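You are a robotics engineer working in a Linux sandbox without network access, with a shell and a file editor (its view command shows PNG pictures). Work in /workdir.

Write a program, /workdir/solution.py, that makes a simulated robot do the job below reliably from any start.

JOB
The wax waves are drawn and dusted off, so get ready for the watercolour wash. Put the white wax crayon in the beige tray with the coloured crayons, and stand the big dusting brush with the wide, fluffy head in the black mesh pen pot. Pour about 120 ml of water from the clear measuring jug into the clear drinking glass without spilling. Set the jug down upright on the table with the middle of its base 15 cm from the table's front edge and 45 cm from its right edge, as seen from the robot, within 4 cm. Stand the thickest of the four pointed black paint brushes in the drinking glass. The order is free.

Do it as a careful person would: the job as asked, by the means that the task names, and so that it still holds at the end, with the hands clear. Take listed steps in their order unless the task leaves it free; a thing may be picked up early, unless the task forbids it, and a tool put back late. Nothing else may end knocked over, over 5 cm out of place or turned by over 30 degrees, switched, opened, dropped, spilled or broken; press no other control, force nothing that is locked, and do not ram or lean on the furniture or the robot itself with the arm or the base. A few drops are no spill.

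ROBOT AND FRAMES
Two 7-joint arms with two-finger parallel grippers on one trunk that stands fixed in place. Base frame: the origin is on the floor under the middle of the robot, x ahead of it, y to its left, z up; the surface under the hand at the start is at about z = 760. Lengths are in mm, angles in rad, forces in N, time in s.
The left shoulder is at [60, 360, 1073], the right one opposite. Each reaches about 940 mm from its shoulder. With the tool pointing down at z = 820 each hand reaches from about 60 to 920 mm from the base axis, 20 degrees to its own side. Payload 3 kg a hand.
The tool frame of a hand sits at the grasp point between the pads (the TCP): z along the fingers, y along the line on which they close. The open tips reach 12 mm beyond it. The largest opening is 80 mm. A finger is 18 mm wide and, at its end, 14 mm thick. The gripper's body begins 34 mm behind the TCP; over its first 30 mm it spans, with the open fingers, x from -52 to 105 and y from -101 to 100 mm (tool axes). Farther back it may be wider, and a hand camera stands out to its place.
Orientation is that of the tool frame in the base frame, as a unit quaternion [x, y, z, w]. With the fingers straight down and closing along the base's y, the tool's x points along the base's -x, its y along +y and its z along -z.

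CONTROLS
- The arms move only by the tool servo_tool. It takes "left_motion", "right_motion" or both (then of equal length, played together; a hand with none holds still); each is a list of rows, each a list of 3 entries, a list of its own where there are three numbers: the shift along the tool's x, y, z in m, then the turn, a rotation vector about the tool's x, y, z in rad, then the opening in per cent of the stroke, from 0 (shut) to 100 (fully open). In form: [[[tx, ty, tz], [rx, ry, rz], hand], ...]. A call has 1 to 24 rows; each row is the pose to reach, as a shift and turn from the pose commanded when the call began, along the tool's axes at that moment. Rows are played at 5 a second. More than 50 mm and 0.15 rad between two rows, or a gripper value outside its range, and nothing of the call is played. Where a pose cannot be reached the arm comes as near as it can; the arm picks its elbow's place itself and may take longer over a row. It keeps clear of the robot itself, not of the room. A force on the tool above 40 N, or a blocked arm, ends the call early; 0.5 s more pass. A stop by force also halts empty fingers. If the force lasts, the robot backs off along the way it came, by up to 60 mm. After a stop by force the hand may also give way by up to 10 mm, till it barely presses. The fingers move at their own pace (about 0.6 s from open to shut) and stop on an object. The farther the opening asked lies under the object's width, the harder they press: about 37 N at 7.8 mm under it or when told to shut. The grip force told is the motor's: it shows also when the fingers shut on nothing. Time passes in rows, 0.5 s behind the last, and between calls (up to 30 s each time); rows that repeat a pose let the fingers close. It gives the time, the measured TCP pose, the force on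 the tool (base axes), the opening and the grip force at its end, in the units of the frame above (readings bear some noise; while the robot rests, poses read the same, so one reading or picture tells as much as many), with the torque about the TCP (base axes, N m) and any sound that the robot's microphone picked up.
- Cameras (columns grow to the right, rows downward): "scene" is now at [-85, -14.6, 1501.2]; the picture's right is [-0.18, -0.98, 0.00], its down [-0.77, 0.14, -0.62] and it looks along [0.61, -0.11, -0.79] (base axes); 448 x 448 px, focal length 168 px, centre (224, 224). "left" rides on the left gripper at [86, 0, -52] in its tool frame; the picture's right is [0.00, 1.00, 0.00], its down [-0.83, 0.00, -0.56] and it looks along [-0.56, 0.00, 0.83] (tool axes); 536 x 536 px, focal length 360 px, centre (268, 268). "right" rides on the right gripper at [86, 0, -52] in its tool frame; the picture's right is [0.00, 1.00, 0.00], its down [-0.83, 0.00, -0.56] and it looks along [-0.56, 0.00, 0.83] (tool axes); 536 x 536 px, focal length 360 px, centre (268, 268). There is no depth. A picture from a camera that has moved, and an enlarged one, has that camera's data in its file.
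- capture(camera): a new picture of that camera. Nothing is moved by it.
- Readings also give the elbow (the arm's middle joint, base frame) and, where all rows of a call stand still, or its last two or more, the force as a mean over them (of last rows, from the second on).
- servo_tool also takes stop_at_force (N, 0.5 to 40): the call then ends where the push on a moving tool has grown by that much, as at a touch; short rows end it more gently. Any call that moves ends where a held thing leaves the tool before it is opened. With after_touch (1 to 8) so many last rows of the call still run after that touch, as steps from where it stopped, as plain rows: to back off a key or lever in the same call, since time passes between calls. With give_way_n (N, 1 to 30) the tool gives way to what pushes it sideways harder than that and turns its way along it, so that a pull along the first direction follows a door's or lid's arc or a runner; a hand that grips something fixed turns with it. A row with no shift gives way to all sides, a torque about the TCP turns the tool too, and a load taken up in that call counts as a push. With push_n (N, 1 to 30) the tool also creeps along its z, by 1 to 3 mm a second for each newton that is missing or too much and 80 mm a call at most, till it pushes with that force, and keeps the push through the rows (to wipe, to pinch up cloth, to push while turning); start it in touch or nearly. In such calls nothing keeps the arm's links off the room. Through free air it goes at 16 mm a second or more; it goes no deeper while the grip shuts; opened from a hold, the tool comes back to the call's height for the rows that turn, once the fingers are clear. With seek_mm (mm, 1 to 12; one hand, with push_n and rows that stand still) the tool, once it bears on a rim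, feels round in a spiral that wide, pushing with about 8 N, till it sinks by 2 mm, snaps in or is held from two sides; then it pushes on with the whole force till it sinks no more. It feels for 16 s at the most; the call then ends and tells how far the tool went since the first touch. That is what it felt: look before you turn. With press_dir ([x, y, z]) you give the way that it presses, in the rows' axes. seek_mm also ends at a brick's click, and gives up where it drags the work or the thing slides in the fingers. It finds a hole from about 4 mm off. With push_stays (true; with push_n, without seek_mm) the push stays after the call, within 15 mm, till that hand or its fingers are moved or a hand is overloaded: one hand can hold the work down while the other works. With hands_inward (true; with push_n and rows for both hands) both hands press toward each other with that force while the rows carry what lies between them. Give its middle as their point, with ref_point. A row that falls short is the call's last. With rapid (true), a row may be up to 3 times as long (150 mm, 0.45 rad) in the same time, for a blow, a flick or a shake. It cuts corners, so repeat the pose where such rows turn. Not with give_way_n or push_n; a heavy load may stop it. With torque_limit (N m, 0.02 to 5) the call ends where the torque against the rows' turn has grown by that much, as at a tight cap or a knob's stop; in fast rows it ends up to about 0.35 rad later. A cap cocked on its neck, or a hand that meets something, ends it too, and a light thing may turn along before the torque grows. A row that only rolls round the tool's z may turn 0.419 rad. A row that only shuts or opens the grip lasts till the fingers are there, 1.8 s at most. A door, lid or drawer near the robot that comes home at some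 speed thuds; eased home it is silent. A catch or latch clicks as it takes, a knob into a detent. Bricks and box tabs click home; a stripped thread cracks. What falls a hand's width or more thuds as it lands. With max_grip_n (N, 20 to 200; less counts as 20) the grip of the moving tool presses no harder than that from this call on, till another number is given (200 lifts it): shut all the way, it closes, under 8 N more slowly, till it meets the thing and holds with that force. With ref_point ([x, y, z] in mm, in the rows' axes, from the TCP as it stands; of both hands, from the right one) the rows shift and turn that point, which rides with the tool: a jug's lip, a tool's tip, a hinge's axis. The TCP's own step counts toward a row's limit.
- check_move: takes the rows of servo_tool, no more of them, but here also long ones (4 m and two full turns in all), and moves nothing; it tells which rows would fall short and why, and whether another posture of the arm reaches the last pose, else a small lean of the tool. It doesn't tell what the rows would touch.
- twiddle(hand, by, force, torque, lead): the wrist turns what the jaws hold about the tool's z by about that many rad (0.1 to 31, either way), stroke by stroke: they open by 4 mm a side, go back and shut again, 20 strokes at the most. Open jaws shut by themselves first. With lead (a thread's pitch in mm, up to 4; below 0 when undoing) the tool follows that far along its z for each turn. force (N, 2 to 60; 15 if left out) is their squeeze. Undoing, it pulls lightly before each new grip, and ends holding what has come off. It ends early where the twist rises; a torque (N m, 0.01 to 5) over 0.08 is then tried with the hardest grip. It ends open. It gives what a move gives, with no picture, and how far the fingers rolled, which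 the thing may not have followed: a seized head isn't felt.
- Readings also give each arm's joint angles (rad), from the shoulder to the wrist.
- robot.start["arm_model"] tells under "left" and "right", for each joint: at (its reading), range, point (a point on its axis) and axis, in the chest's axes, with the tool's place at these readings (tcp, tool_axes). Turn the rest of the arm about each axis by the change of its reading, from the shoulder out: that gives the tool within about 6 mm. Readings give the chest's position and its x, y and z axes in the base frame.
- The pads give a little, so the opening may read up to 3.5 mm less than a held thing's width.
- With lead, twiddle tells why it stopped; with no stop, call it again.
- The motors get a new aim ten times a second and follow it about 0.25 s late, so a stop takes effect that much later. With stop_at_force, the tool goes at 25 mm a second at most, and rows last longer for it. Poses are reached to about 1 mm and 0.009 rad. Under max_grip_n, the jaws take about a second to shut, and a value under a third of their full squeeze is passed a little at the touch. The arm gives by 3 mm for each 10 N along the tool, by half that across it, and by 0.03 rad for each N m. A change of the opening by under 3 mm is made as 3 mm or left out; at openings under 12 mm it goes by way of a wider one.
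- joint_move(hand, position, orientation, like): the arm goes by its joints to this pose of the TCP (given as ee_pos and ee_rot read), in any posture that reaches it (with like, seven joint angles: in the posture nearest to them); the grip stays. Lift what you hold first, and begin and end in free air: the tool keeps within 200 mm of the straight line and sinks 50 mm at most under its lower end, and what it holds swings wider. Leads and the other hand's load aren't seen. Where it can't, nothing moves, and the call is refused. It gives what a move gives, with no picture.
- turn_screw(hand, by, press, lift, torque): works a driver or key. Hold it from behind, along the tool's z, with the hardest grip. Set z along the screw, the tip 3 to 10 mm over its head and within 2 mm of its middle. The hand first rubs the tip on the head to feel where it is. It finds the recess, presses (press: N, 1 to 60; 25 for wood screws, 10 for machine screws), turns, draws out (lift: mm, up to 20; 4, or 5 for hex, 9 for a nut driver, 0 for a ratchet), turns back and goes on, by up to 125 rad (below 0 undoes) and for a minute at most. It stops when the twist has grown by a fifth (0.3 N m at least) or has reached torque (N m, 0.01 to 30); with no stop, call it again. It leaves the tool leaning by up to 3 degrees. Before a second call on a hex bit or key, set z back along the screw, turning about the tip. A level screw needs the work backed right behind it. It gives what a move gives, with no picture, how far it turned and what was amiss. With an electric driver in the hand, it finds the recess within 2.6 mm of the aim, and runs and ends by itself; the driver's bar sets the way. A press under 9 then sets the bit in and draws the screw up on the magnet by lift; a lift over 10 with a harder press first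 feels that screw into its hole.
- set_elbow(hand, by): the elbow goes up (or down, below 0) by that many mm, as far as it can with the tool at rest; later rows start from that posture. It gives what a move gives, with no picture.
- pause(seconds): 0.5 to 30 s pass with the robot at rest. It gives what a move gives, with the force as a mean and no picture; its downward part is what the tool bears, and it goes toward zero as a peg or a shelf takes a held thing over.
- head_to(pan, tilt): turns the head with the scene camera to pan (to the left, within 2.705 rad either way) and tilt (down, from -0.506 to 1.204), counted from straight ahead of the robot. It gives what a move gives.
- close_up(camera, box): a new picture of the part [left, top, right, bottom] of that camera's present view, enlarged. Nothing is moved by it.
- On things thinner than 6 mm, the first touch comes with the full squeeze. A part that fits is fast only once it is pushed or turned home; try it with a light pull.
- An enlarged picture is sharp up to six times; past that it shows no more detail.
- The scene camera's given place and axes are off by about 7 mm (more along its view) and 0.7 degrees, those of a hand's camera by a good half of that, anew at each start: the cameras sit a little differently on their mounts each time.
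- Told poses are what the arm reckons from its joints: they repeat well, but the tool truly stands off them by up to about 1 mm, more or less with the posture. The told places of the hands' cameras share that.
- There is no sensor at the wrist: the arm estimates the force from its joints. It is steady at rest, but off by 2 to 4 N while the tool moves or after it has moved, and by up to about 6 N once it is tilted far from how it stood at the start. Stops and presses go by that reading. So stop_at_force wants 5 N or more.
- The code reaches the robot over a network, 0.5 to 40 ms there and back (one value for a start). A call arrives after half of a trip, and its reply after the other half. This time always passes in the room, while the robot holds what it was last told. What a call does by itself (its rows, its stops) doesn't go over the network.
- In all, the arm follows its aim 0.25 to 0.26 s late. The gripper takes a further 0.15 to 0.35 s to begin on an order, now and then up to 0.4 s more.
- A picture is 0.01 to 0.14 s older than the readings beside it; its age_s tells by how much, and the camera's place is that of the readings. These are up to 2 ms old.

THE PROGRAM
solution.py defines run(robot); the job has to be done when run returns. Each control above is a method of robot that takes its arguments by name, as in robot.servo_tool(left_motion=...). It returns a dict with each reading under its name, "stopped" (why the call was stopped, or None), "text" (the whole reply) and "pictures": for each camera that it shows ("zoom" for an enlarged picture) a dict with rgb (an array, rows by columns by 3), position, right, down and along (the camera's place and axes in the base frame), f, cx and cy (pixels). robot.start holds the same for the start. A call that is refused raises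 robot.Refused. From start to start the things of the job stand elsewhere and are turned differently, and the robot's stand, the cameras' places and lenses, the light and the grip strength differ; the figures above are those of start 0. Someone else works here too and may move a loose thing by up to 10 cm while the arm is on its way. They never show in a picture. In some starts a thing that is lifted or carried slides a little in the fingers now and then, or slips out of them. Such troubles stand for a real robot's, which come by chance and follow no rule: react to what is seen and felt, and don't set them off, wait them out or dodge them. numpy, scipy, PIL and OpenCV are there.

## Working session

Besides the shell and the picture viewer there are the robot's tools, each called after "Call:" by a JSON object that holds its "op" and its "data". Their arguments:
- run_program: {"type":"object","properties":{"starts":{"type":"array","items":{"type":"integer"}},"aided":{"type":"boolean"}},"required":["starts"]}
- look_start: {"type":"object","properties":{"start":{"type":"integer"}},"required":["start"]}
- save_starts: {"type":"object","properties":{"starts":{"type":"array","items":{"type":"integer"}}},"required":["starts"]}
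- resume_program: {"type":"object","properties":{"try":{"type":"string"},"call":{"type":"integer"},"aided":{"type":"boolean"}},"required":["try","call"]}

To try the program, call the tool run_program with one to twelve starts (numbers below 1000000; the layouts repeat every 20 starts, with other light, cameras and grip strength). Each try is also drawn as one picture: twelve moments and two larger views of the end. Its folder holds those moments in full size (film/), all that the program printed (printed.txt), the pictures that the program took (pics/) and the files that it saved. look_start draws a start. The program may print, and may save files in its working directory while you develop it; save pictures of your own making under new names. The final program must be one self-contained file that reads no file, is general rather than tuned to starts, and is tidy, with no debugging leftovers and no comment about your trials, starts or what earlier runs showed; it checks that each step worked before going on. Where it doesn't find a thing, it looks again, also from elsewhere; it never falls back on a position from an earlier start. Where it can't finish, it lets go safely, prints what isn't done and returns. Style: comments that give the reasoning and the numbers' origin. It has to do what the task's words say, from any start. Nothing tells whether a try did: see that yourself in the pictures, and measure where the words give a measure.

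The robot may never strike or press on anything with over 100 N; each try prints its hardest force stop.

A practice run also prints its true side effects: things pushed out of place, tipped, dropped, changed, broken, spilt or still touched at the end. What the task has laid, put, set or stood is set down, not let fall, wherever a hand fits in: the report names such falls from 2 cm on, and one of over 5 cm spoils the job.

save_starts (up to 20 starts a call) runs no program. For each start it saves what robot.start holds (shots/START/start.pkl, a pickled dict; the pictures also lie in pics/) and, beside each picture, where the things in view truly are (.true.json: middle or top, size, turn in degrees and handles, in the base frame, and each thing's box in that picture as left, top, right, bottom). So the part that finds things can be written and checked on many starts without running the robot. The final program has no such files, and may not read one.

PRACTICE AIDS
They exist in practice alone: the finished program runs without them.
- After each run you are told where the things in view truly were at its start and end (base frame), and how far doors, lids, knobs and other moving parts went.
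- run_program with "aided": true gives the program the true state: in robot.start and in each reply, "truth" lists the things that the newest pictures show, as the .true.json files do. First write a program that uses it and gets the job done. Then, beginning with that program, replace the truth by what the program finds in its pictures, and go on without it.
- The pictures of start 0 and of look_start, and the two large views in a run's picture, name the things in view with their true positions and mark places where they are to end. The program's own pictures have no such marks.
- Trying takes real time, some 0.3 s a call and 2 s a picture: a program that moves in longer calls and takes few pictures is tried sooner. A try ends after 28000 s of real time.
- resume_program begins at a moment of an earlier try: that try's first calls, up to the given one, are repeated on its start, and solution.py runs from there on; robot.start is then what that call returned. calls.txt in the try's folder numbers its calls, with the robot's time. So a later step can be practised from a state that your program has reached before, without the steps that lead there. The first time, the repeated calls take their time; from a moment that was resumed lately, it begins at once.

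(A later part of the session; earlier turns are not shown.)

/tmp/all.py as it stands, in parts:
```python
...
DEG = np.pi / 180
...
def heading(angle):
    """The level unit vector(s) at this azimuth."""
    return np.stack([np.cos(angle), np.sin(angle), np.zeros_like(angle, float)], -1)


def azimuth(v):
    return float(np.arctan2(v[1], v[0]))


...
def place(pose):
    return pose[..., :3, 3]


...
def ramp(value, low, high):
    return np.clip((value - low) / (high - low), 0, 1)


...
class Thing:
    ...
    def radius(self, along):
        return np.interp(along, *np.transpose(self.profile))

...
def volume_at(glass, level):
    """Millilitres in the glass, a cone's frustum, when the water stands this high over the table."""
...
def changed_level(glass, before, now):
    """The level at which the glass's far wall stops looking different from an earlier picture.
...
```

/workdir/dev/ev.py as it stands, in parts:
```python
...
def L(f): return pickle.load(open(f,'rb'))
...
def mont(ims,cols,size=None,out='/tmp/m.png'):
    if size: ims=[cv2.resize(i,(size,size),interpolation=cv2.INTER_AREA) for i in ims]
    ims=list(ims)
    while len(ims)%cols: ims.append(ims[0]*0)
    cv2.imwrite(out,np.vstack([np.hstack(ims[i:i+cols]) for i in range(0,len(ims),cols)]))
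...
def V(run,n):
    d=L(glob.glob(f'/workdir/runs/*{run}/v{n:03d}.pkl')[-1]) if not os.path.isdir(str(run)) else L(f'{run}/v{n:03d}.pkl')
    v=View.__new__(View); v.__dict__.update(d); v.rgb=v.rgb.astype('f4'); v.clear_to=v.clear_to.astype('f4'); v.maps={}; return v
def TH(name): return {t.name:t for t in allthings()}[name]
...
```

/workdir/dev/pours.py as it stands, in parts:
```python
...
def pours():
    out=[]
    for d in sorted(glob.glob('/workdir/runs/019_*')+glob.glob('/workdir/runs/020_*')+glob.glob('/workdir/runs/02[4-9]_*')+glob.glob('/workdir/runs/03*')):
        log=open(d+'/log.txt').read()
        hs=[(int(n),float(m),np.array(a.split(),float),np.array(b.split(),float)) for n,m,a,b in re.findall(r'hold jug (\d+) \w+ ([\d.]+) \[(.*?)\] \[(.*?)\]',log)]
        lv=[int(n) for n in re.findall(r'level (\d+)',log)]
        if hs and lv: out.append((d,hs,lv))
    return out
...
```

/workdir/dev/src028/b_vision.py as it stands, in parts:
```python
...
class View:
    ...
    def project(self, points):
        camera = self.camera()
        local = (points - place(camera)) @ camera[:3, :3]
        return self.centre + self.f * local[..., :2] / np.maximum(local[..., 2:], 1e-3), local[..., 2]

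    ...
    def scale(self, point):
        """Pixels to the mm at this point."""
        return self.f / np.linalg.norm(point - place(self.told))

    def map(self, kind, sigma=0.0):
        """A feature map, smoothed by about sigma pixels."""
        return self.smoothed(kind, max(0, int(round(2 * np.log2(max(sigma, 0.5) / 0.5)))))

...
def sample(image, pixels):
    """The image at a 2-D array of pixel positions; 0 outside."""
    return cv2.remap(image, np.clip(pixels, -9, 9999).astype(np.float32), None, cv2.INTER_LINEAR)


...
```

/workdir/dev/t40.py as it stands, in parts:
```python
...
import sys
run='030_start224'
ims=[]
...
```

View /tmp/m.png

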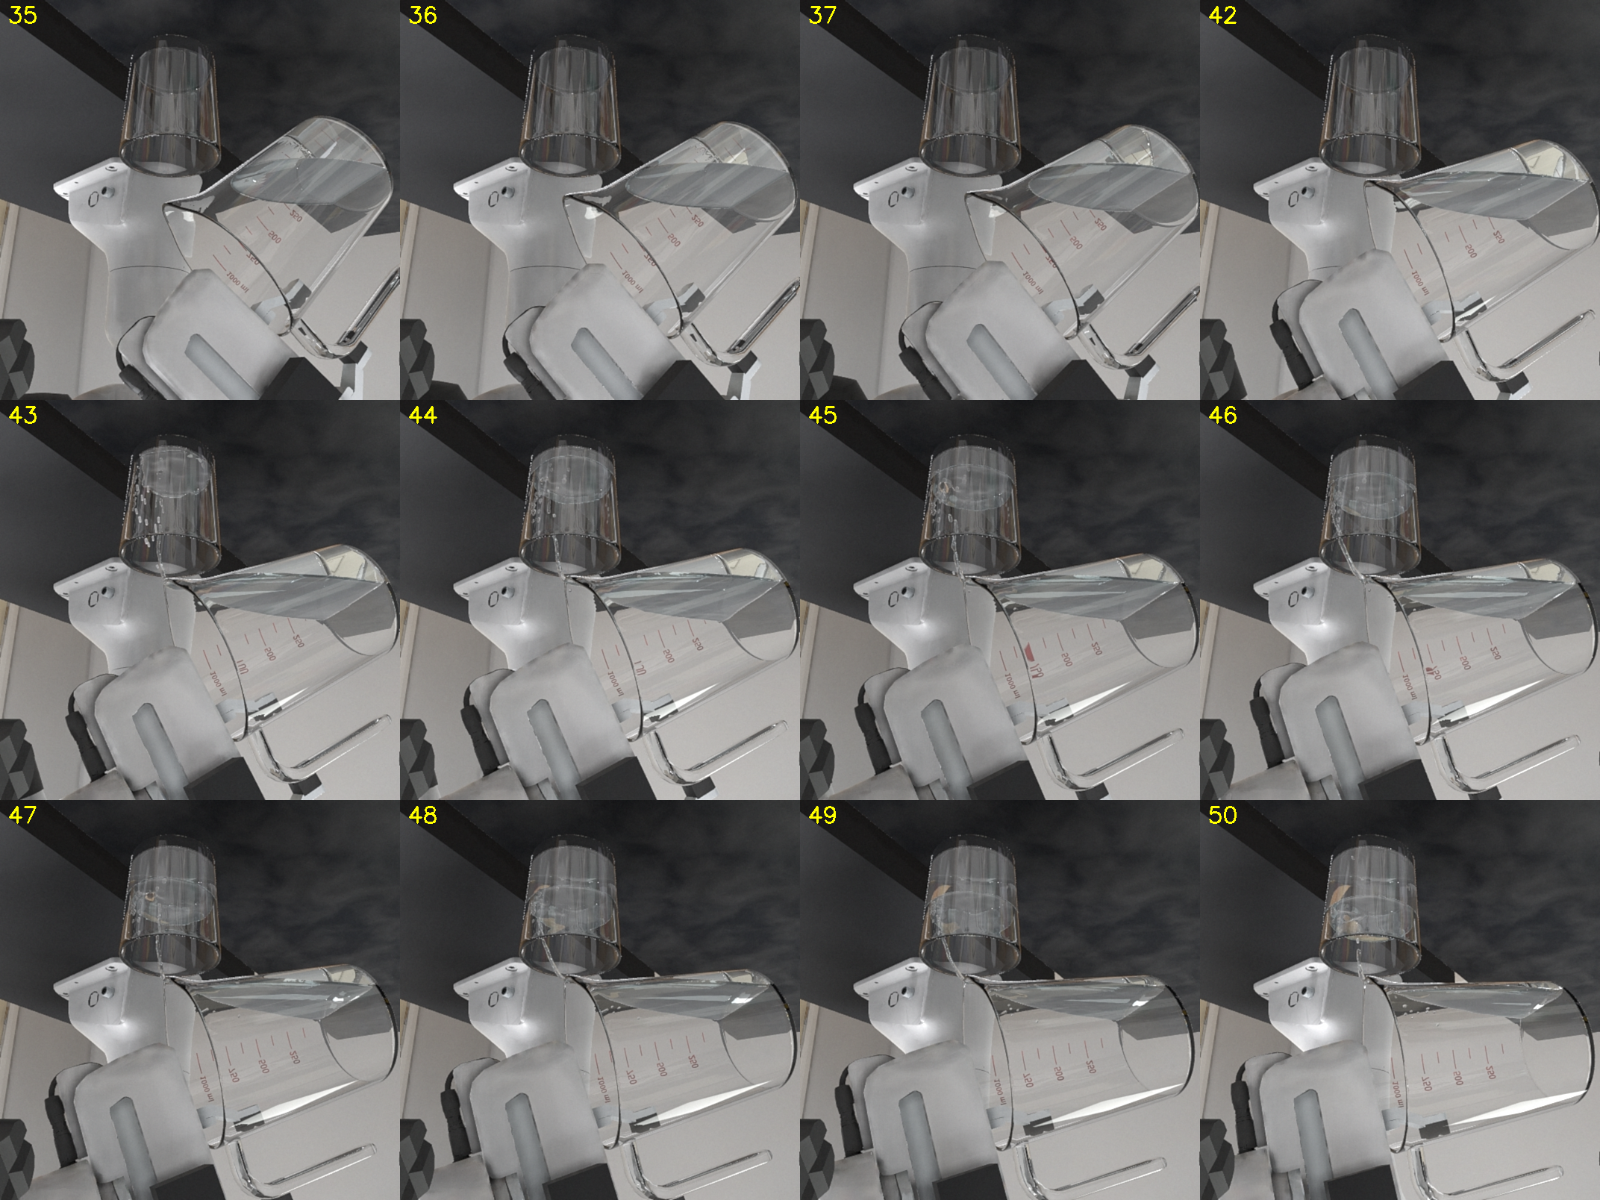

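```bash
cd /workdir/dev; cat pours.py; cat t17.py; cat ../src/b_vision.py | head -150; cat > t41.py <<'EOF'
from ev import *
run='030_start224'
g=TH('glass')
b=V(run,36)
ims=[]
for n in (37,42,43,44,45,46,47,48,49,50,51):
    w=V(run,n); g.pose=w.poses['glass']
    levels=np.arange(2,85,.5); away=azimuth(place(g.pose)-place(w.told)); axis=place(g.pose)+levels[:,None,None]*Z
    wall=axis+heading(away+np.arange(-56,57,2)*DEG)*g.radius(levels)[:,None,None]; beside=axis+np.outer([-60,-55,-50,50,55,60],heading(away+np.pi/2))
    (old,new),(ob,nb)=([sample(x.map('tone',.5*x.scale(axis[0])),x.project(p)[0]) for x in (b,w)] for p in (wall,beside))
    e=np.median(nb/np.maximum(ob,1)); lim=2.5+3*np.median(np.abs(nb/e-ob)); ch=ramp(np.abs(new/e-old),.7*lim,1.5*lim)
    print(n,e,lim,changed_level(g,b,w),ch.mean(1)[::6].round(1))
    ims.append(cv2.resize(np.dstack([np.hstack([old*2,new*2,128+4*(new/e-old),ch*255]).clip(0,255)[::-1].astype('u1')]*3),(456,332)))
mont(ims,4)
EOF
python t41.py
```

```text
from ev import *
import re
def pours():
    out=[]
    for d in sorted(glob.glob('/workdir/runs/019_*')+glob.glob('/workdir/runs/020_*')+glob.glob('/workdir/runs/02[4-9]_*')+glob.glob('/workdir/runs/03*')):
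        log=open(d+'/log.txt').read()
        hs=[(int(n),float(m),np.array(a.split(),float),np.array(b.split(),float)) for n,m,a,b in re.findall(r'hold jug (\d+) \w+ ([\d.]+) \[(.*?)\] \[(.*?)\]',log)]
        lv=[int(n) for n in re.findall(r'level (\d+)',log)]
        if hs and lv: out.append((d,hs,lv))
    return out
if __name__=='__main__':
  for d,hs,lv in pours():
    v=V(d,lv[0]); jug=v.other@v.held; phi=abs(nearest_turn(azimuth(place(v.told)-place(v.poses['glass']))-azimuth(jug[:3,0])))/DEG
    first=hs[0]; inp=[h for h in hs if h[0] in lv]; last=hs[-1]
    f=lambda h:f'{h[1]:.2f} '+' '.join(f'{x:3.0f}' for x in h[2])+' /'+' '.join(f'{x:3.0f}' for x in h[3])
    print(d[14:],f'phi{phi:4.0f} |',f(first),'|',f(inp[-1]),f'min {min(h[1] for h in inp):.2f} |',f(last))
from pours import *
for d,hs,lv in pours():
    log=open(d+'/log.txt').read()
    rows=re.findall(r'\|(\d+)\] level (\d+) (\S+) (\S+)',log)
    h=V(d,lv[0]).held; s=''
    for t,n,l,ml in rows:
        v=V(d,int(n)); tilt=np.arccos((v.other@h)[2,2])/DEG
        if ml!='None' or tilt>54: s+=f' {tilt:.1f}:{ml if ml!="None" else "-"}'
    calm=re.findall(r'calm \S+ (\S+)',log)
    print(d[14:],s,'=>',[round(volume_at(TH('glass'),float(c))) for c in calm])


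# ------------------------------------------------------------------ pictures

# The grey levels over which each colourless feature sets in. The table top stays under
# about 110, steel is mostly over 120 and paper over 160.
GREYS = {"white": (70, 125), "black": (160, 90), "bare": (135, 110), "grey": (-1, 0)}
FAR = 3000.0  # deeper than anything that is looked for


def blurred(image, sigma):
    return cv2.GaussianBlur(image, (0, 0), sigma)


class View:
    """A picture, the camera that took it, and the maps that models are scored on."""

    def __init__(self, picture, mount, robot_balls):
        self.rgb = np.asarray(picture["rgb"], np.float32)
        self.told = frame(picture["position"],
                          np.column_stack([picture[k] for k in ("right", "down", "along")]))
        self.mount = mount  # how the camera sits off its told place; shared by its views
        self.f = picture["f"]
        self.centre = np.array([picture["cx"], picture["cy"]]) - 0.5
        self.robot_balls = robot_balls
        self.clear_to = self.robot_depths()

    def robot_depths(self):
        """For each pixel, the depth at which the robot is in the way."""
        depths = np.full(self.rgb.shape[:2], FAR, np.float32)
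        for pixel, depth, radius in sorted(zip(*self.project(self.robot_balls[:, :3]), self.robot_balls[:, 3]),
                                           key=lambda ball: -ball[1]):
            if depth > 1.5 * radius:
                cv2.circle(depths, tuple(map(int, pixel)), int(1.2 * self.f * radius / depth), depth, -1)
        return depths

    def camera(self):
        return self.told @ frame(self.mount[:3]) @ turn(self.mount[3:])

    def project(self, points):
        camera = self.camera()
        local = (points - place(camera)) @ camera[:3, :3]
        return self.centre + self.f * local[..., :2] / np.maximum(local[..., 2:], 1e-3), local[..., 2]

    def sees(self, pixels, depths):
        return ((depths > 0) & (sample(self.clear_to, pixels) > depths)).astype(np.float32)

    def on_table(self, pixels):
        camera = self.camera()
        rays = np.column_stack([(pixels - self.centre) / self.f, np.ones(len(pixels))]) @ camera[:3, :3].T
        return place(camera) + rays * (TABLE - camera[2, 3]) / rays[:, 2:]

    def scale(self, point):
        """Pixels to the mm at this point."""
        return self.f / np.linalg.norm(point - place(self.told))

    def map(self, kind, sigma=0.0):
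        """A feature map, smoothed by about sigma pixels."""
        return self.smoothed(kind, max(0, int(round(2 * np.log2(max(sigma, 0.5) / 0.5)))))

    @functools.lru_cache(maxsize=72)
    def smoothed(self, kind, level):
        return blurred(self.map(kind), 0.5 * 2 ** (level / 2)) if level else self.feature(kind).astype(np.float32)

    def feature(self, kind):
        if kind == "edge":
            return edge_field(self.map("tone"))
        if kind.startswith("not "):
            return 1 - self.map(kind[4:])
        if kind == "busy":
            return np.minimum(1, np.linalg.norm(self.map("edge"), axis=-1))
        if kind == "relief":  # lighter or darker than the surroundings, whatever the exposure
            logs = 2 * np.log(self.map("tone") + 20)
            return logs - blurred(logs, 25)
        if kind == "tone":  # the root evens out grain and contrast between dark and light parts
            return 16 * np.sqrt(self.rgb.mean(-1))
        r, g, b = cv2.split(blurred(self.rgb, 0.6))
        grey = (r + g + b) / 3
        if kind in GREYS:
            return ramp(grey, *GREYS[kind]) * ramp(np.ptp([r, g, b], axis=0) / (grey + 15), 0.38, 0.26)
        excess = {"warm": r - b, "green": g - np.maximum(r, b), "blue": b - np.maximum(r, g)}[kind]
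        return ramp(excess / (grey + 15), 0.2, 0.5)  # a camera's colour cast stays under 0.2


def edge_field(tone):
    """Edge direction as (cos 2a, sin 2a), with a length that saturates at 1.

    Saturation lets the faint outline of glass count as much as black on white, and
    the doubled angle makes both flanks of a thin line add up.
    """
    smooth = blurred(tone, 0.7)
    gx, gy = (cv2.Scharr(smooth, cv2.CV_32F, dx, 1 - dx) / 32 for dx in (1, 0))
    energy = gx * gx + gy * gy
    floor = 1.0 + 12 * np.percentile(energy[::3, ::3], 35)  # well above the grain
    return np.dstack([gx * gx - gy * gy, 2 * gx * gy]) / (0.5 * energy + 0.5 * blurred(energy, 2) + floor)[..., None]


def sample(image, pixels):
    """The image at a 2-D array of pixel positions; 0 outside."""
    return cv2.remap(image, np.clip(pixels, -9, 9999).astype(np.float32), None, cv2.INTER_LINEAR)


def table_grid(low, high, step, height=0.0):
    xs, ys = (np.arange(a, b, step) for a, b in zip(low, high))
    return np.dstack([*np.meshgrid(xs, ys, indexing="ij"), np.full((len(xs), len(ys)), TABLE + height)])


# ------------------------------------------------------------------ models and their fit

@dataclass
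class Part:
    """Points of a thing that show one feature: an edge, a colour or a contrast."""
    kind: str
    points: np.ndarray
    tangents: np.ndarray = None  # of an edge
    spin: int = None             # of a round body: its axis, about which the points turn to the camera
    weight: float = 1.0
    cover: float = 1.0           # the mean over the points that makes a perfect match
    signs: np.ndarray = 1.0      # of a contrast: +1 at the lighter points, -1 at the darker ones


def ring(radius, height, weight=1.0, count=48):
    angles = np.arange(count) * 2 * np.pi / count
    radii = radius(angles) if callable(radius) else np.full(count, radius)
    points = heading(angles) * radii[:, None] + Z * height
    return Part("edge", points, unit(np.roll(points, 1, 0) - np.roll(points, -1, 0)), weight=weight)


def lines(ends, spacing=5.0, weight=1.0):
    runs = [balls_along(a, b, spacing)[:, :3] for a, b in ends]
    return Part("edge", np.vstack(runs), np.vstack([np.tile(unit(r[-1] - r[0]), (len(r), 1)) for r in runs]),
                weight=weight)


def flanks(profile, start, end, axis=X, weight=0.5):
    """The two outlines of a round body; the profile lists places on the axis with their radii."""
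    along = np.linspace(start, end, 12)
    radii = np.interp(along, *np.transpose(profile))
    return [Part("edge", np.outer(along, axis) + np.outer(radii, side * Y), np.tile(axis, (12, 1)),
                 int(axis.argmax()), weight) for side in (1, -1)]


def patch(kind, xs, ys=(0,), height=0.0, weight=1.0):
    return Part(kind, np.array([[x, y, height] for x in xs for y in ys], float), weight=weight)


def contrast(light, dark, ys, height):
    """So many places along a stick are at least a third lighter than as many others."""
    signs = np.repeat([1, -1], len(dark) * len(ys))
    return replace(patch("relief", (*light, *dark), ys, height), cover=0.15, signs=signs)
37 0.9803884 6.060337 None [0.  0.  0.  0.  0.  0.  0.  0.  0.  0.  0.  0.  0.  0.  0.  0.  0.  0.1 0.1 0.  0.1 0.1 0.  0.  0.  0.  0.  0. ]
42 1.030103 17.625805 None [0.  0.  0.  0.  0.  0.  0.  0.  0.  0.  0.  0.  0.  0.  0.  0.  0.  0.  0.1 0.  0.  0.  0.  0.  0.  0.  0.  0. ]
43 1.0180066 20.095978 None [0.2 0.3 0.3 0.5 0.4 0.  0.  0.  0.1 0.1 0.  0.  0.  0.  0.  0.2 0.1 0.  0.1 0.1 0.2 0.1 0.1 0.  0.  0.  0.  0. ]
44 1.0329635 22.36034 None [0.3 0.3 0.2 0.4 0.3 0.3 0.2 0.1 0.  0.  0.  0.  0.  0.  0.  0.  0.  0.  0.  0.1 0.1 0.1 0.  0.  0.  0.  0.1 0. ]
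45 0.9939641 23.74797 None [0.2 0.2 0.3 0.6 0.2 0.3 0.3 0.3 0.2 0.2 0.  0.  0.  0.1 0.  0.  0.  0.  0.  0.1 0.1 0.1 0.1 0.  0.1 0.1 0.1 0. ]
46 1.0280602 23.82745 None [0.3 0.3 0.2 0.1 0.2 0.1 0.2 0.2 0.2 0.3 0.2 0.3 0.  0.  0.  0.  0.  0.  0.1 0.1 0.  0.  0.1 0.1 0.1 0.1 0.1 0. ]
47 0.99954474 23.664177 None [0.4 0.3 0.1 0.1 0.2 0.2 0.2 0.3 0.2 0.4 0.4 0.3 0.3 0.3 0.  0.  0.  0.  0.1 0.1 0.1 0.  0.  0.  0.  0.  0.  0. ]
48 0.9964999 24.905563 None [0.3 0.5 0.2 0.4 0.3 0.2 0.2 0.2 0.1 0.2 0.3 0.4 0.3 0.3 0.3 0.4 0.1 0.1 0.1 0.1 0.  0.  0.1 0.1 0.1 0.1 0.1 0. ]
49 1.0057681 22.26699 None [0.4 0.5 0.3 0.5 0.4 0.3 0.4 0.3 0.3 0.3 0.3 0.4 0.4 0.4 0.4 0.4 0.5 0.4 0.1 0.1 0.  0.1 0.1 0.1 0.1 0.1 0.1 0. ]
50 1.0369275 19.24828 57.5 [0.5 0.6 0.3 0.5 0.3 0.4 0.4 0.4 0.3 0.3 0.4 0.5 0.5 0.5 0.5 0.6 0.5 0.4 0.6 0.8 0.1 0.  0.  0.1 0.  0.  0.  0. ]
51 0.94931614 24.80355 None [0.3 0.4 0.2 0.3 0.3 0.3 0.2 0.2 0.2 0.2 0.2 0.3 0.3 0.3 0.3 0.3 0.3 0.3 0.2 0.4 0.1 0.  0.  0.  0.  0.  0.  0. ]
```

View /tmp/m.png

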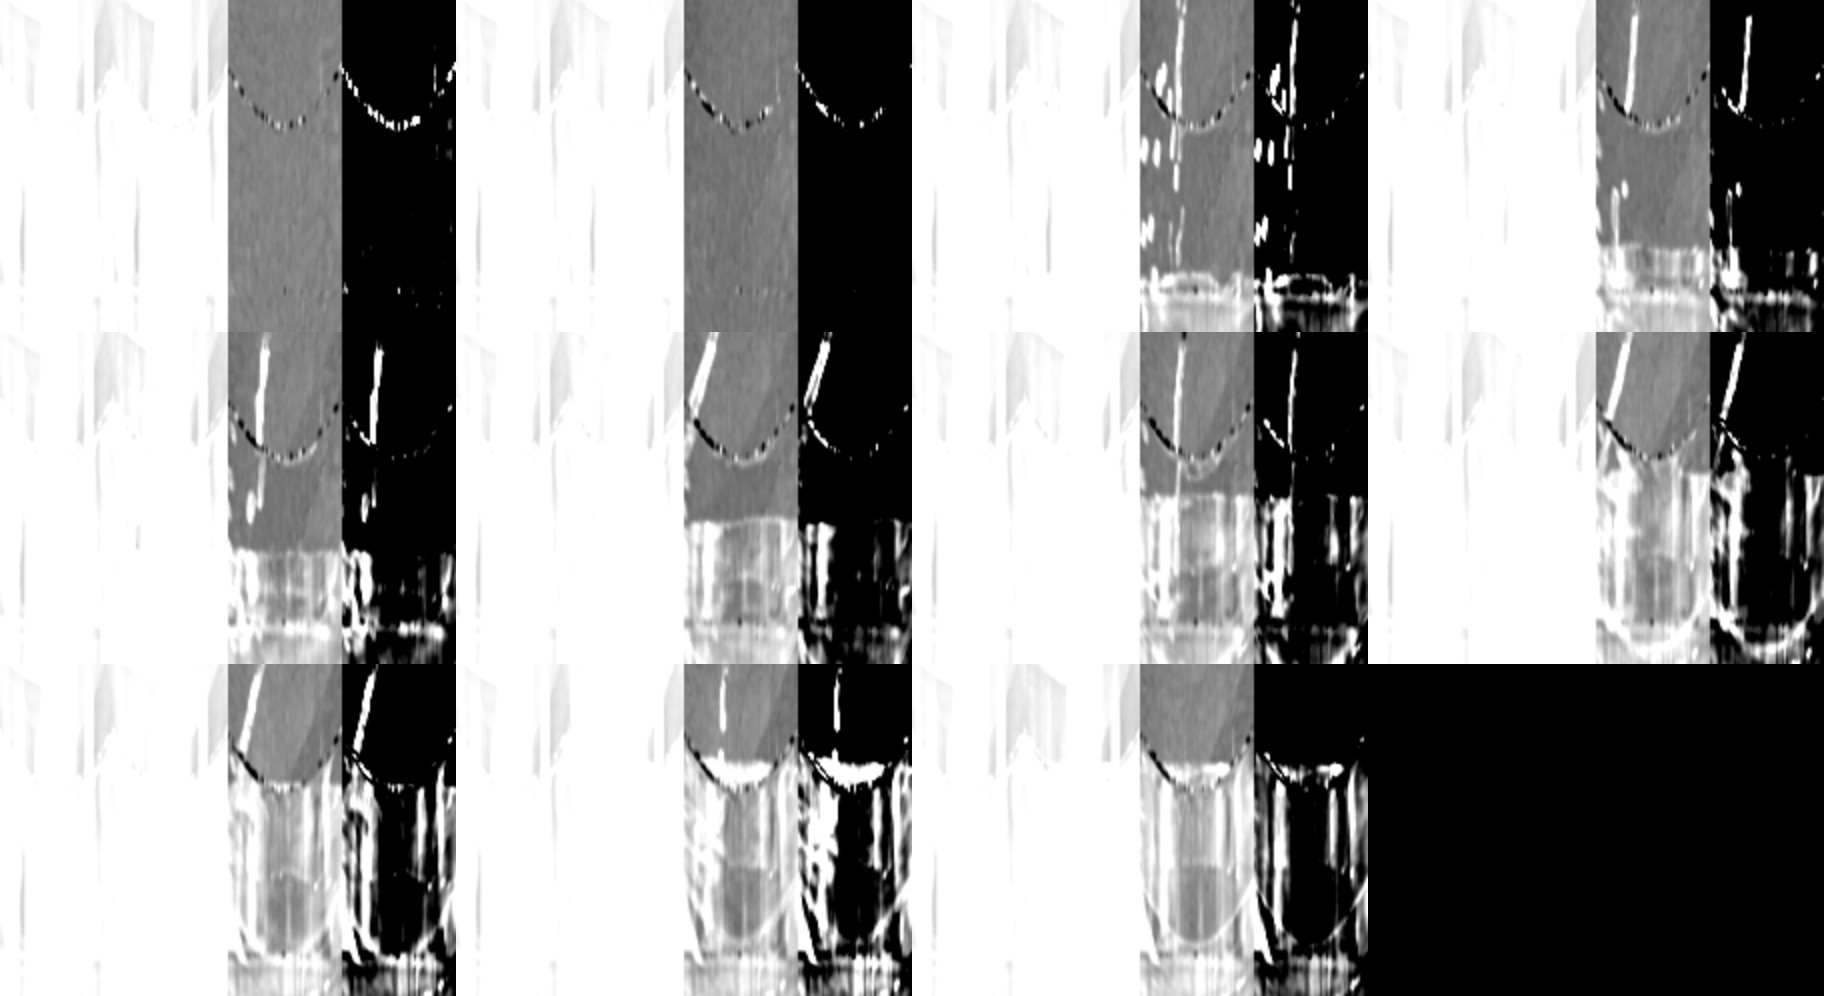

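```bash
cd /workdir/dev; cat > t42.py <<'EOF'
from pours import *
g=TH('glass'); out=[]
for d,hs,lv in pours():
    log=open(d+'/log.txt').read()
    rows=re.findall(r'level (\d+) (\S+) (\S+)',log)
    before=None; seq=[]
    for n,l,ml in rows:
        n=int(n); w=V(d,n); tilt=np.arccos((w.other@w.held)[2,2])/DEG if w.held is not None else 0
        if before is None or np.linalg.norm(place(before.told)-place(w.told))>1 or (seq and n-seq[-1]['n']>2): before=V(d,n-1)
        g.pose=w.poses['glass']
        levels=np.arange(2,85,.5); away=azimuth(place(g.pose)-place(w.told)); axis=place(g.pose)+levels[:,None,None]*Z
        wall=axis+heading(away+np.arange(-56,57,2)*DEG)*g.radius(levels)[:,None,None]; beside=axis+np.outer([-60,-55,-50,50,55,60],heading(away+np.pi/2))
        (old,new),(ob,nb)=([sample(x.map('tone',.5*x.scale(axis[0])),x.project(p)[0]) for x in (before,w)] for p in (wall,beside))
        seq.append(dict(n=n,b=before.n,tilt=tilt,logged=None if l=='None' else float(l),old=old,new=new,ob=ob,nb=nb))
        if l=='None' and tilt<52.5 and (len(seq)<2 or tilt-seq[-2]['tilt']>3.5): before=w
    out.append((d[14:],seq))
    lims=[2.5+3*np.median(np.abs(s['nb']/np.median(s['nb']/np.maximum(s['ob'],1))-s['ob'])) for s in seq]
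    print(d[14:],f'{max(lims):.1f}',end=' | ')
pickle.dump(out,open('/tmp/pours.pkl','wb'))
EOF
time python t42.py
```

```text
019_start101 6.4 | 019_start103 8.9 | 019_start105 8.8 | 019_start106 6.3 | 019_start107 7.6 | 019_start108 6.4 | 019_start109 6.2 | 019_start116 4.8 | 020_start110 5.7 | 020_start112 6.1 | 020_start113 6.9 | 020_start117 6.4 | 020_start118 5.9 | 020_start119 9.4 | 020_start135 6.0 | 020_start136 9.9 | 024_start200 9.3 | 024_start201 7.9 | 024_start202 5.8 | 024_start203 5.3 | 024_start204 8.0 | 024_start205 9.4 | 024_start206 8.2 | 024_start207 6.7 | 025_start208 8.6 | 025_start209 4.6 | 025_start210 11.2 | 025_start211 10.0 | 025_start212 8.6 | 025_start213 6.6 | 025_start214 5.4 | 025_start215 8.6 | 028_start216 7.2 | 028_start217 6.5 | 028_start218 5.8 | 028_start219 7.5 | 028_start220 5.0 | 028_start221 5.5 | 028_start222 9.9 | 028_start223 8.3 | 029_start1 7.2 | 029_start12 9.1 | 029_start13 10.6 | 029_start17 7.8 | 029_start19 9.7 | 029_start3 7.9 | 029_start7 5.4 | 030_start224 24.9 | 030_start225 6.7 | 030_start226 5.0 | 030_start228 5.0 | 030_start229 8.0 | 030_start230 10.1 | 030_start231 9.5 | 030_start234 5.7 | 
real	0m8.728s
user	0m7.836s
sys	0m0.899s
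```

```bash
cd /workdir/dev; cat > t43.py <<'EOF'
from ev import *
P=L('/tmp/pours.pkl'); ims=[]
for name,seq in P:
    s=seq[-3]
    e=np.median(s['nb']/np.maximum(s['ob'],1))
    im=cv2.resize(np.dstack([(128+5*(s['new']/e-s['old'])).clip(0,255)[::-1].astype('u1')]*3),(114,249))
    cv2.putText(im,name[9:],(2,14),0,.5,(0,255,255),1)
    if s['logged']: y=int(249-(s['logged']-2)*3); cv2.line(im,(0,y),(10,y),(0,255,0),1)
    ims.append(im)
mont(ims,14)
EOF
python t43.py
```

```text
(no output)
```

View /tmp/m.png

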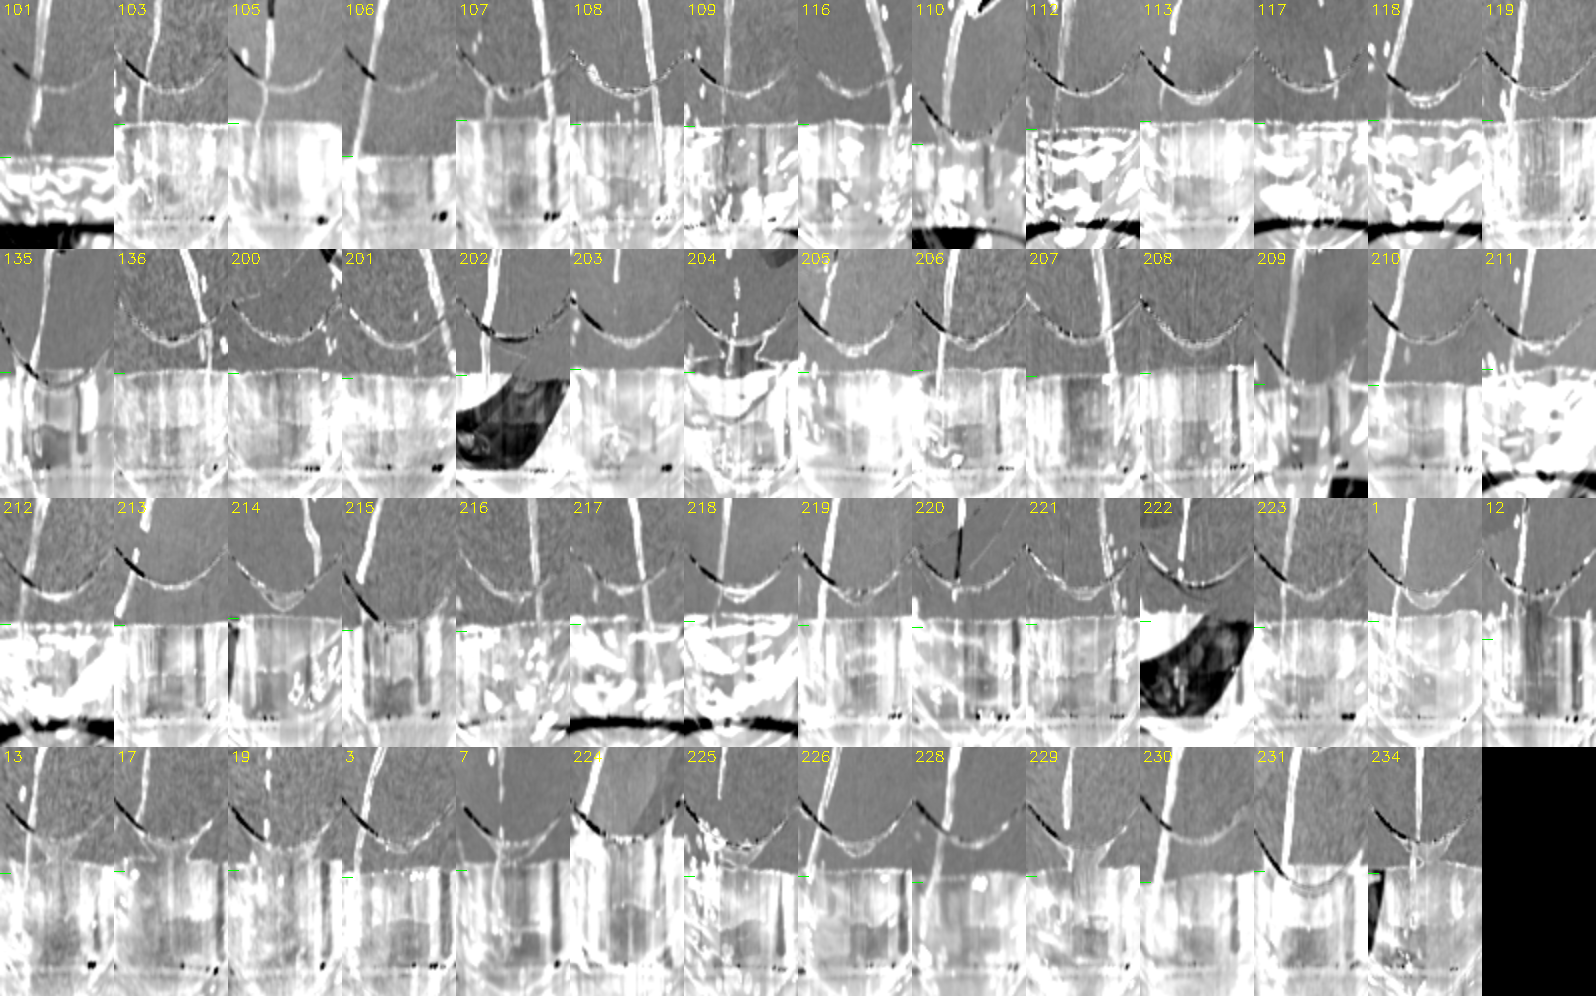

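```bash
cd /workdir/dev; cat > t44.py <<'EOF'
from ev import *
from scipy import ndimage
P=L('/tmp/pours.pkl'); levels=np.arange(2,85,.5)
def prof(s,k=9,gap=5,lo=3,hi=8):
    e=np.median(s['nb']/np.maximum(s['ob'],1))
    D=s['new']/e-s['old']
    M=ndimage.median_filter(D,(k,3),mode='nearest')
    step=np.abs(M[np.clip(np.arange(len(M))-gap,0,None)]-M[np.clip(np.arange(len(M))+gap,None,len(M)-1)])
    return ramp(step,lo,hi).mean(1)
for kw in (dict(),dict(k=13,gap=4),dict(k=13,gap=3),dict(k=17,gap=3),dict(k=17,gap=4),dict(k=17,gap=4,lo=2,hi=6),dict(k=17,gap=4,lo=4,hi=8),dict(k=21,gap=4)):
    dry=[];true=[];over=[]
    for name,seq in P:
        for s in seq:
            p=prof(s,**kw)
            if name.endswith('224'): 
                if s['n']<=42: dry.append((p.max(),name,s['n']))
                continue
            if s['logged'] is None:
                if s['tilt']<56 or not any(t['logged'] for t in seq if t['n']<=s['n']+1): dry.append((p.max(),name,s['n']))
            elif s['logged']>16:
                true.append((p[(levels>s['logged']-1)&(levels<s['logged']+8)].max(),name,s['n']))
                over.append((p[levels>s['logged']+9].max(),name,s['n']))
    f=lambda l:' '.join(f'{a:.2f}({b[9:]}:{c})' for a,b,c in l)
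    print(kw); print('  dry',f(sorted(dry)[::-1][:5])); print('  over',f(sorted(over)[::-1][:5])); print('  true',f(sorted(true)[:6]),np.median([t[0] for t in true]))
EOF
python t44.py; head -20 ../src/a_geometry.py
```

```text
{}
  dry 0.54(107:27) 0.44(217:27) 0.30(217:26) 0.23(228:46) 0.21(200:35)
  over 0.59(208:41) 0.57(216:68) 0.56(225:43) 0.54(225:44) 0.54(218:38)
  true 0.48(19:40) 0.51(13:38) 0.51(19:39) 0.52(214:39) 0.53(109:127) 0.54(215:38) 0.826606
{'k': 13, 'gap': 4}
  dry 0.43(107:27) 0.19(200:35) 0.11(228:46) 0.11(217:26) 0.09(106:43)
  over 0.50(225:43) 0.48(225:44) 0.44(230:41) 0.42(225:42) 0.40(216:68)
  true 0.34(19:40) 0.38(215:38) 0.41(17:43) 0.42(19:39) 0.43(7:42) 0.43(214:39) 0.7542657
{'k': 13, 'gap': 3}
  dry 0.37(107:27) 0.19(200:35) 0.11(228:46) 0.10(217:26) 0.09(106:38)
  over 0.40(225:43) 0.39(218:39) 0.38(225:44) 0.38(230:41) 0.35(225:42)
  true 0.28(215:38) 0.29(19:40) 0.32(7:42) 0.33(229:42) 0.33(17:43) 0.35(234:40) 0.6626029
{'k': 17, 'gap': 3}
  dry 0.34(107:27) 0.17(200:35) 0.03(200:34) 0.03(106:43) 0.02(101:24)
  over 0.37(225:43) 0.36(230:41) 0.36(225:44) 0.34(218:39) 0.31(110:33)
  true 0.23(215:38) 0.24(19:40) 0.28(7:42) 0.32(234:40) 0.32(109:126) 0.33(17:43) 0.6236971
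{'k': 17, 'gap': 4}
  dry 0.40(107:27) 0.17(200:35) 0.03(19:32) 0.03(200:34) 0.03(106:43)
  over 0.47(225:43) 0.45(225:44) 0.41(230:41) 0.37(110:33) 0.37(218:39)
  true 0.31(19:40) 0.32(215:38) 0.37(19:39) 0.39(7:42) 0.39(214:39) 0.40(17:43) 0.7179573
{'k': 17, 'gap': 4, 'lo': 2, 'hi': 6}
  dry 0.45(107:27) 0.18(200:35) 0.08(19:32) 0.07(13:26) 0.07(101:24)
  over 0.52(225:44) 0.52(225:43) 0.47(230:41) 0.45(225:42) 0.40(19:40)
  true 0.43(19:40) 0.43(214:39) 0.46(19:39) 0.47(17:43) 0.48(107:32) 0.49(215:38) 0.8090636
{'k': 17, 'gap': 4, 'lo': 4, 'hi': 8}
  dry 0.39(107:27) 0.17(200:35) 0.03(200:34) 0.02(106:43) 0.02(208:28)
  over 0.46(225:43) 0.44(225:44) 0.39(230:41) 0.36(110:33) 0.35(218:39)
  true 0.26(215:38) 0.27(19:40) 0.34(19:39) 0.35(7:42) 0.36(109:126) 0.37(17:43) 0.68824553
{'k': 21, 'gap': 4}
  dry 0.39(107:27) 0.13(200:35) 0.03(200:34) 0.02(19:32) 0.02(17:34)
  over 0.40(225:43) 0.39(225:44) 0.38(230:41) 0.35(110:33) 0.34(218:39)
  true 0.29(215:38) 0.31(19:40) 0.31(19:39) 0.33(214:39) 0.34(109:126) 0.36(7:42) 0.693115
"""Get a craft table ready for a watercolour wash with a two-armed robot.

The white crayon goes into its tray, the dusting brush into the pen pot, 120 ml of
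water from the jug into the glass, the jug to its place, the thick brush into the glass.

Every thing is found by fitting a small model of its outline and colours to the
pictures. It is looked at again just before the hand gets there, and once more
afterwards. While one hand holds something, the camera of the other watches it.

Units are mm, rad and N. A pose is a 4 x 4 matrix, in the base frame unless said
otherwise. The sizes of the things were measured in enlarged pictures. A match runs
from 0 to about 1. Grasps, ways and camera places are ranked by costs: about 1 for a
slight drawback, 5 for a grave one, and infinite for what will not do.
"""
import copy
import functools
import itertools
from dataclasses import dataclass, field, replace

import cv2
```

```bash
cd /workdir/dev; cat > t45.py <<'EOF'
from ev import *
P=L('/tmp/pours.pkl'); levels=np.arange(2,85,.5); g=TH('glass')
def lev(old,ob,new,nb,a=2.5,b=2.0,share=.5):
    e=np.median(nb/np.maximum(ob,1)); Db=nb/e-ob
    lim=a+b*np.median(np.abs(Db[4:]-Db[:-4]))
    r=ramp(np.abs(new/e-old),.7*lim,1.5*lim).mean(1)
    band=np.cumsum(r-share); band-=np.minimum.accumulate(band)
    return (levels[band.argmax()]-2 if band.max()>1.5 else None),r,lim,band.max()
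import sys
a,b,share=map(float,sys.argv[1:4])
for name,seq in P:
    ref=seq[0]['old'],seq[0]['ob']; out=''; lims=[]; dry=0; wet=1; over=0
    for i,s in enumerate(seq):
        if i and s['n']-seq[i-1]['n']>2: ref=s['old'],s['ob']
        l,r,lim,bm=lev(*ref,s['new'],s['nb'],a,b,share); lims.append(lim); R=np.convolve(r,np.ones(8)/8,'same')
        if l is None: ref=s['new'],s['nb']; dry=max(dry,R[levels>20].max())
        else:
            if l>22: wet=min(wet,R[(levels>14)&(levels<l-2)].min())
            over=max(over,R[levels>l+5].max())
        if l or s['logged']: out+=f' {volume_at(g,l):.0f}'+(f'({volume_at(g,s["logged"]):.0f})' if abs(volume_at(g,l)-volume_at(g,s['logged']))>3 else '')
    calm=re.findall(r'calm \S+ (\S+)',open(f'/workdir/runs/{name}/log.txt').read()) if (re:=__import__('re')) else 0
    print(name[9:],f'lim {max(lims):.1f} dry {dry:.2f} over {over:.2f} wet {wet:.2f}',out,'=>',[round(volume_at(g,float(c))) for c in calm])
EOF
python t45.py 2.5 2 .5
```

```text
101 lim 5.3 dry 0.04 over 0.39 wet 0.82  0 26(31) 65(72) 93(100) 117(122) => []
103 lim 7.9 dry 0.03 over 0.28 wet 0.81  5(12) 24(31) 56(63) 83(91) 106(113) 119(126) 115(121) => [117]
105 lim 4.9 dry 0.08 over 0.29 wet 0.84  0 19(26) 51(58) 83(89) 109(115) 119(126) 115(121) => [119]
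106 lim 5.6 dry 0.05 over 0.27 wet 0.68  5(12) 42(49) 65(74) 96(104) 113(121) => []
107 lim 5.6 dry 0.09 over 0.41 wet 0.71  17(24) 44(49) 80 111(119) 134 122(128) => [124]
108 lim 4.4 dry 0.12 over 0.41 wet 0.94  2(7) 35(38) 65(71) 109(113) 124(128) 121(124) => [123]
109 lim 5.6 dry 0.10 over 0.27 wet 0.62  9(16) 35(42) 69(76) 106(111) 119(126) 113(119) => [119]
116 lim 3.9 dry 0.17 over 0.37 wet 0.93  14(21) 44(49) 71(78) 106(113) 121(126) 117(124) => [119]
110 lim 4.1 dry 0.09 over 0.37 wet 0.75  0 19(24) 47(54) 83(89) 100(107) 115(121) => []
112 lim 4.6 dry 0.16 over 0.38 wet 0.71  7(14) 31(38) 67(72) 100(107) 124(130) 117(122) => [121]
113 lim 4.7 dry 0.11 over 0.37 wet 0.83  21(28) 44(51) 71(78) 96(104) 107(117) 117(126) 111(121) => [117]
117 lim 4.8 dry 0.09 over 0.35 wet 0.96  0 26(33) 47(52) 72(80) 100(104) 107(115) 119(126) 115(122) => [119]
118 lim 4.3 dry 0.06 over 0.41 wet 0.85  3(10) 19(26) 52(60) 83(91) 111(119) 122(130) 119(128) => [123]
119 lim 5.9 dry 0.08 over 0.29 wet 0.65  0 28(33) 51(58) 89(94) 111(119) 121(128) 119 => [117]
135 lim 4.0 dry 0.20 over 0.31 wet 0.65  12(16) 33(38) 61(67) 89(94) 109(115) 121(126) 119(124) => [121]
136 lim 7.5 dry 0.08 over 0.34 wet 0.78  12(19) 40(45) 72(80) 107(113) 121(128) 119(122) => [119]
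200 lim 7.4 dry 0.16 over 0.48 wet 0.71  21(28) 107(113) 134(138) 134 => [137]
201 lim 6.8 dry 0.10 over 0.34 wet 0.79  14(21) 38(45) 74(80) 100(107) 119(126) 115(122) => [119]
202 lim 4.3 dry 0.26 over 0.40 wet 0.84  7(12) 42(49) 78(85) 102(111) 121(128) 124(132) => [126]
203 lim 4.4 dry 0.05 over 0.42 wet 0.86  0 26(33) 49(56) 80(89) 100(107) 111(119) 119(124) 117(122) => [120]
204 lim 5.0 dry 0.08 over 0.42 wet 0.68  0 24(31) 58(61) 89(96) 107(113) 124(115) 128(134) 130(136) => [131]
205 lim 4.9 dry 0.06 over 0.42 wet 0.85  0 29(35) 60(67) 89(94) 107(115) 121(128) 115(121) => [119]
206 lim 6.8 dry 0.07 over 0.36 wet 0.69  0 24(29) 51(56) 83(89) 111(117) 122(130) 121(126) => [124]
207 lim 5.9 dry 0.15 over 0.32 wet 0.64  5(10) 35(40) 65(69) 102(109) 119(124) 117(122) => [121]
208 lim 6.1 dry 0.10 over 0.37 wet 0.74  5(12) 31(38) 63(71) 91(96) 115(122) 107(113) 124(119) 121(124) => [109, 121]
209 lim 3.6 dry 0.17 over 0.32 wet 0.71  19(24) 47(54) 93(100) 115(122) 111(115) => [117]
210 lim 4.7 dry 0.10 over 0.27 wet 0.68  5(9) 26(33) 63(69) 93(98) 117(122) 115(121) => [118]
211 lim 3.8 dry 0.07 over 0.38 wet 0.88  5(12) 29(36) 60(65) 85(93) 113(119) 117(122) 113(121) => [114]
212 lim 7.0 dry 0.05 over 0.39 wet 0.77  0 7(14) 42(49) 74(81) 104(111) 121(128) 115(121) => [118]
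213 lim 4.5 dry 0.07 over 0.27 wet 0.64  10(17) 31(38) 54(61) 85(94) 102(109) 117(124) 111(121) => [115]
214 lim 4.0 dry 0.10 over 0.33 wet 0.76  9(16) 38(45) 71(78) 94(102) 111(119) 126(134) 122(128) => [126]
215 lim 6.2 dry 0.07 over 0.36 wet 0.57  16(21) 40(45) 69(56) 98(104) 106 119 113(117) => [113]
216 lim 6.4 dry 0.03 over 0.42 wet 0.83  0 10 35 72(65) 102 121 113 => [121]
217 lim 5.5 dry 0.10 over 0.36 wet 0.78  0 22 51 85 111 124 117 => [121]
218 lim 3.8 dry 0.06 over 0.44 wet 0.79  9 31 63 94 117 128 124 => [126]
219 lim 4.5 dry 0.10 over 0.36 wet 0.70  2 40 61 94 109 119 117 => [121]
220 lim 4.1 dry 0.09 over 0.36 wet 0.74  3 31 60 87 102 109 119 115 => [121]
221 lim 4.8 dry 0.27 over 0.34 wet 0.69  17 47 80 111 122 121 => [122]
222 lim 5.9 dry 0.09 over 0.34 wet 0.83  7 26 63 87(83) 106 117 122 121 => [125]
223 lim 7.0 dry 0.03 over 0.35 wet 0.80  0 21 52 83 107 121 115 => [120]
1 lim 4.0 dry 0.12 over 0.44 wet 0.81  0 26 58 94 117 143 143 => [132]
12 lim 4.3 dry 0.18 over 0.40 wet 0.59  5(0) 28 58 87(81) 111(93) 119 121 => [125]
13 lim 8.3 dry 0.04 over 0.34 wet 0.57  10 35(26) 60 98 113 128 124 => [130]
17 lim 6.6 dry 0.04 over 0.37 wet 0.51  2 24 56 87 102 111 121(115) 124 => [127]
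19 lim 7.8 dry 0.07 over 0.32 wet 0.62  0 21 51 72 94 107 115 130 124 => [127]
3 lim 6.4 dry 0.13 over 0.38 wet 0.60  0 28 58 91 106 119 115 => [119]
7 lim 4.0 dry 0.10 over 0.36 wet 0.71  0 36 67 98(94) 115 141 140 => [130]
224 lim 5.0 dry 0.20 over 0.40 wet 0.66  10(0) 31(0) 56(0) 83(0) 107(0) 140(0) 151(0) 174(167) 171(0) => [169]
225 lim 5.3 dry 0.10 over 0.51 wet 0.55  0 19 51 72 96 109 140(115) 141(117) => [119]
226 lim 3.9 dry 0.06 over 0.41 wet 0.72  0 21 51 83 109 138(126) 121 => [121]
228 lim 4.0 dry 0.13 over 0.39 wet 0.80  17 38 72 104(100) 117 115 => [115]
229 lim 5.9 dry 0.10 over 0.42 wet 0.65  12 35 60 87 107 119 119 => [121]
230 lim 5.2 dry 0.06 over 0.42 wet 0.87  12 29 63 102 122 121 => [123]
231 lim 5.9 dry 0.23 over 0.41 wet 0.52  19 61(58) 93(89) 113 124 124 => [123]
234 lim 5.0 dry 0.14 over 0.36 wet 0.76  19 52 83 111 126 126 => [128]
```

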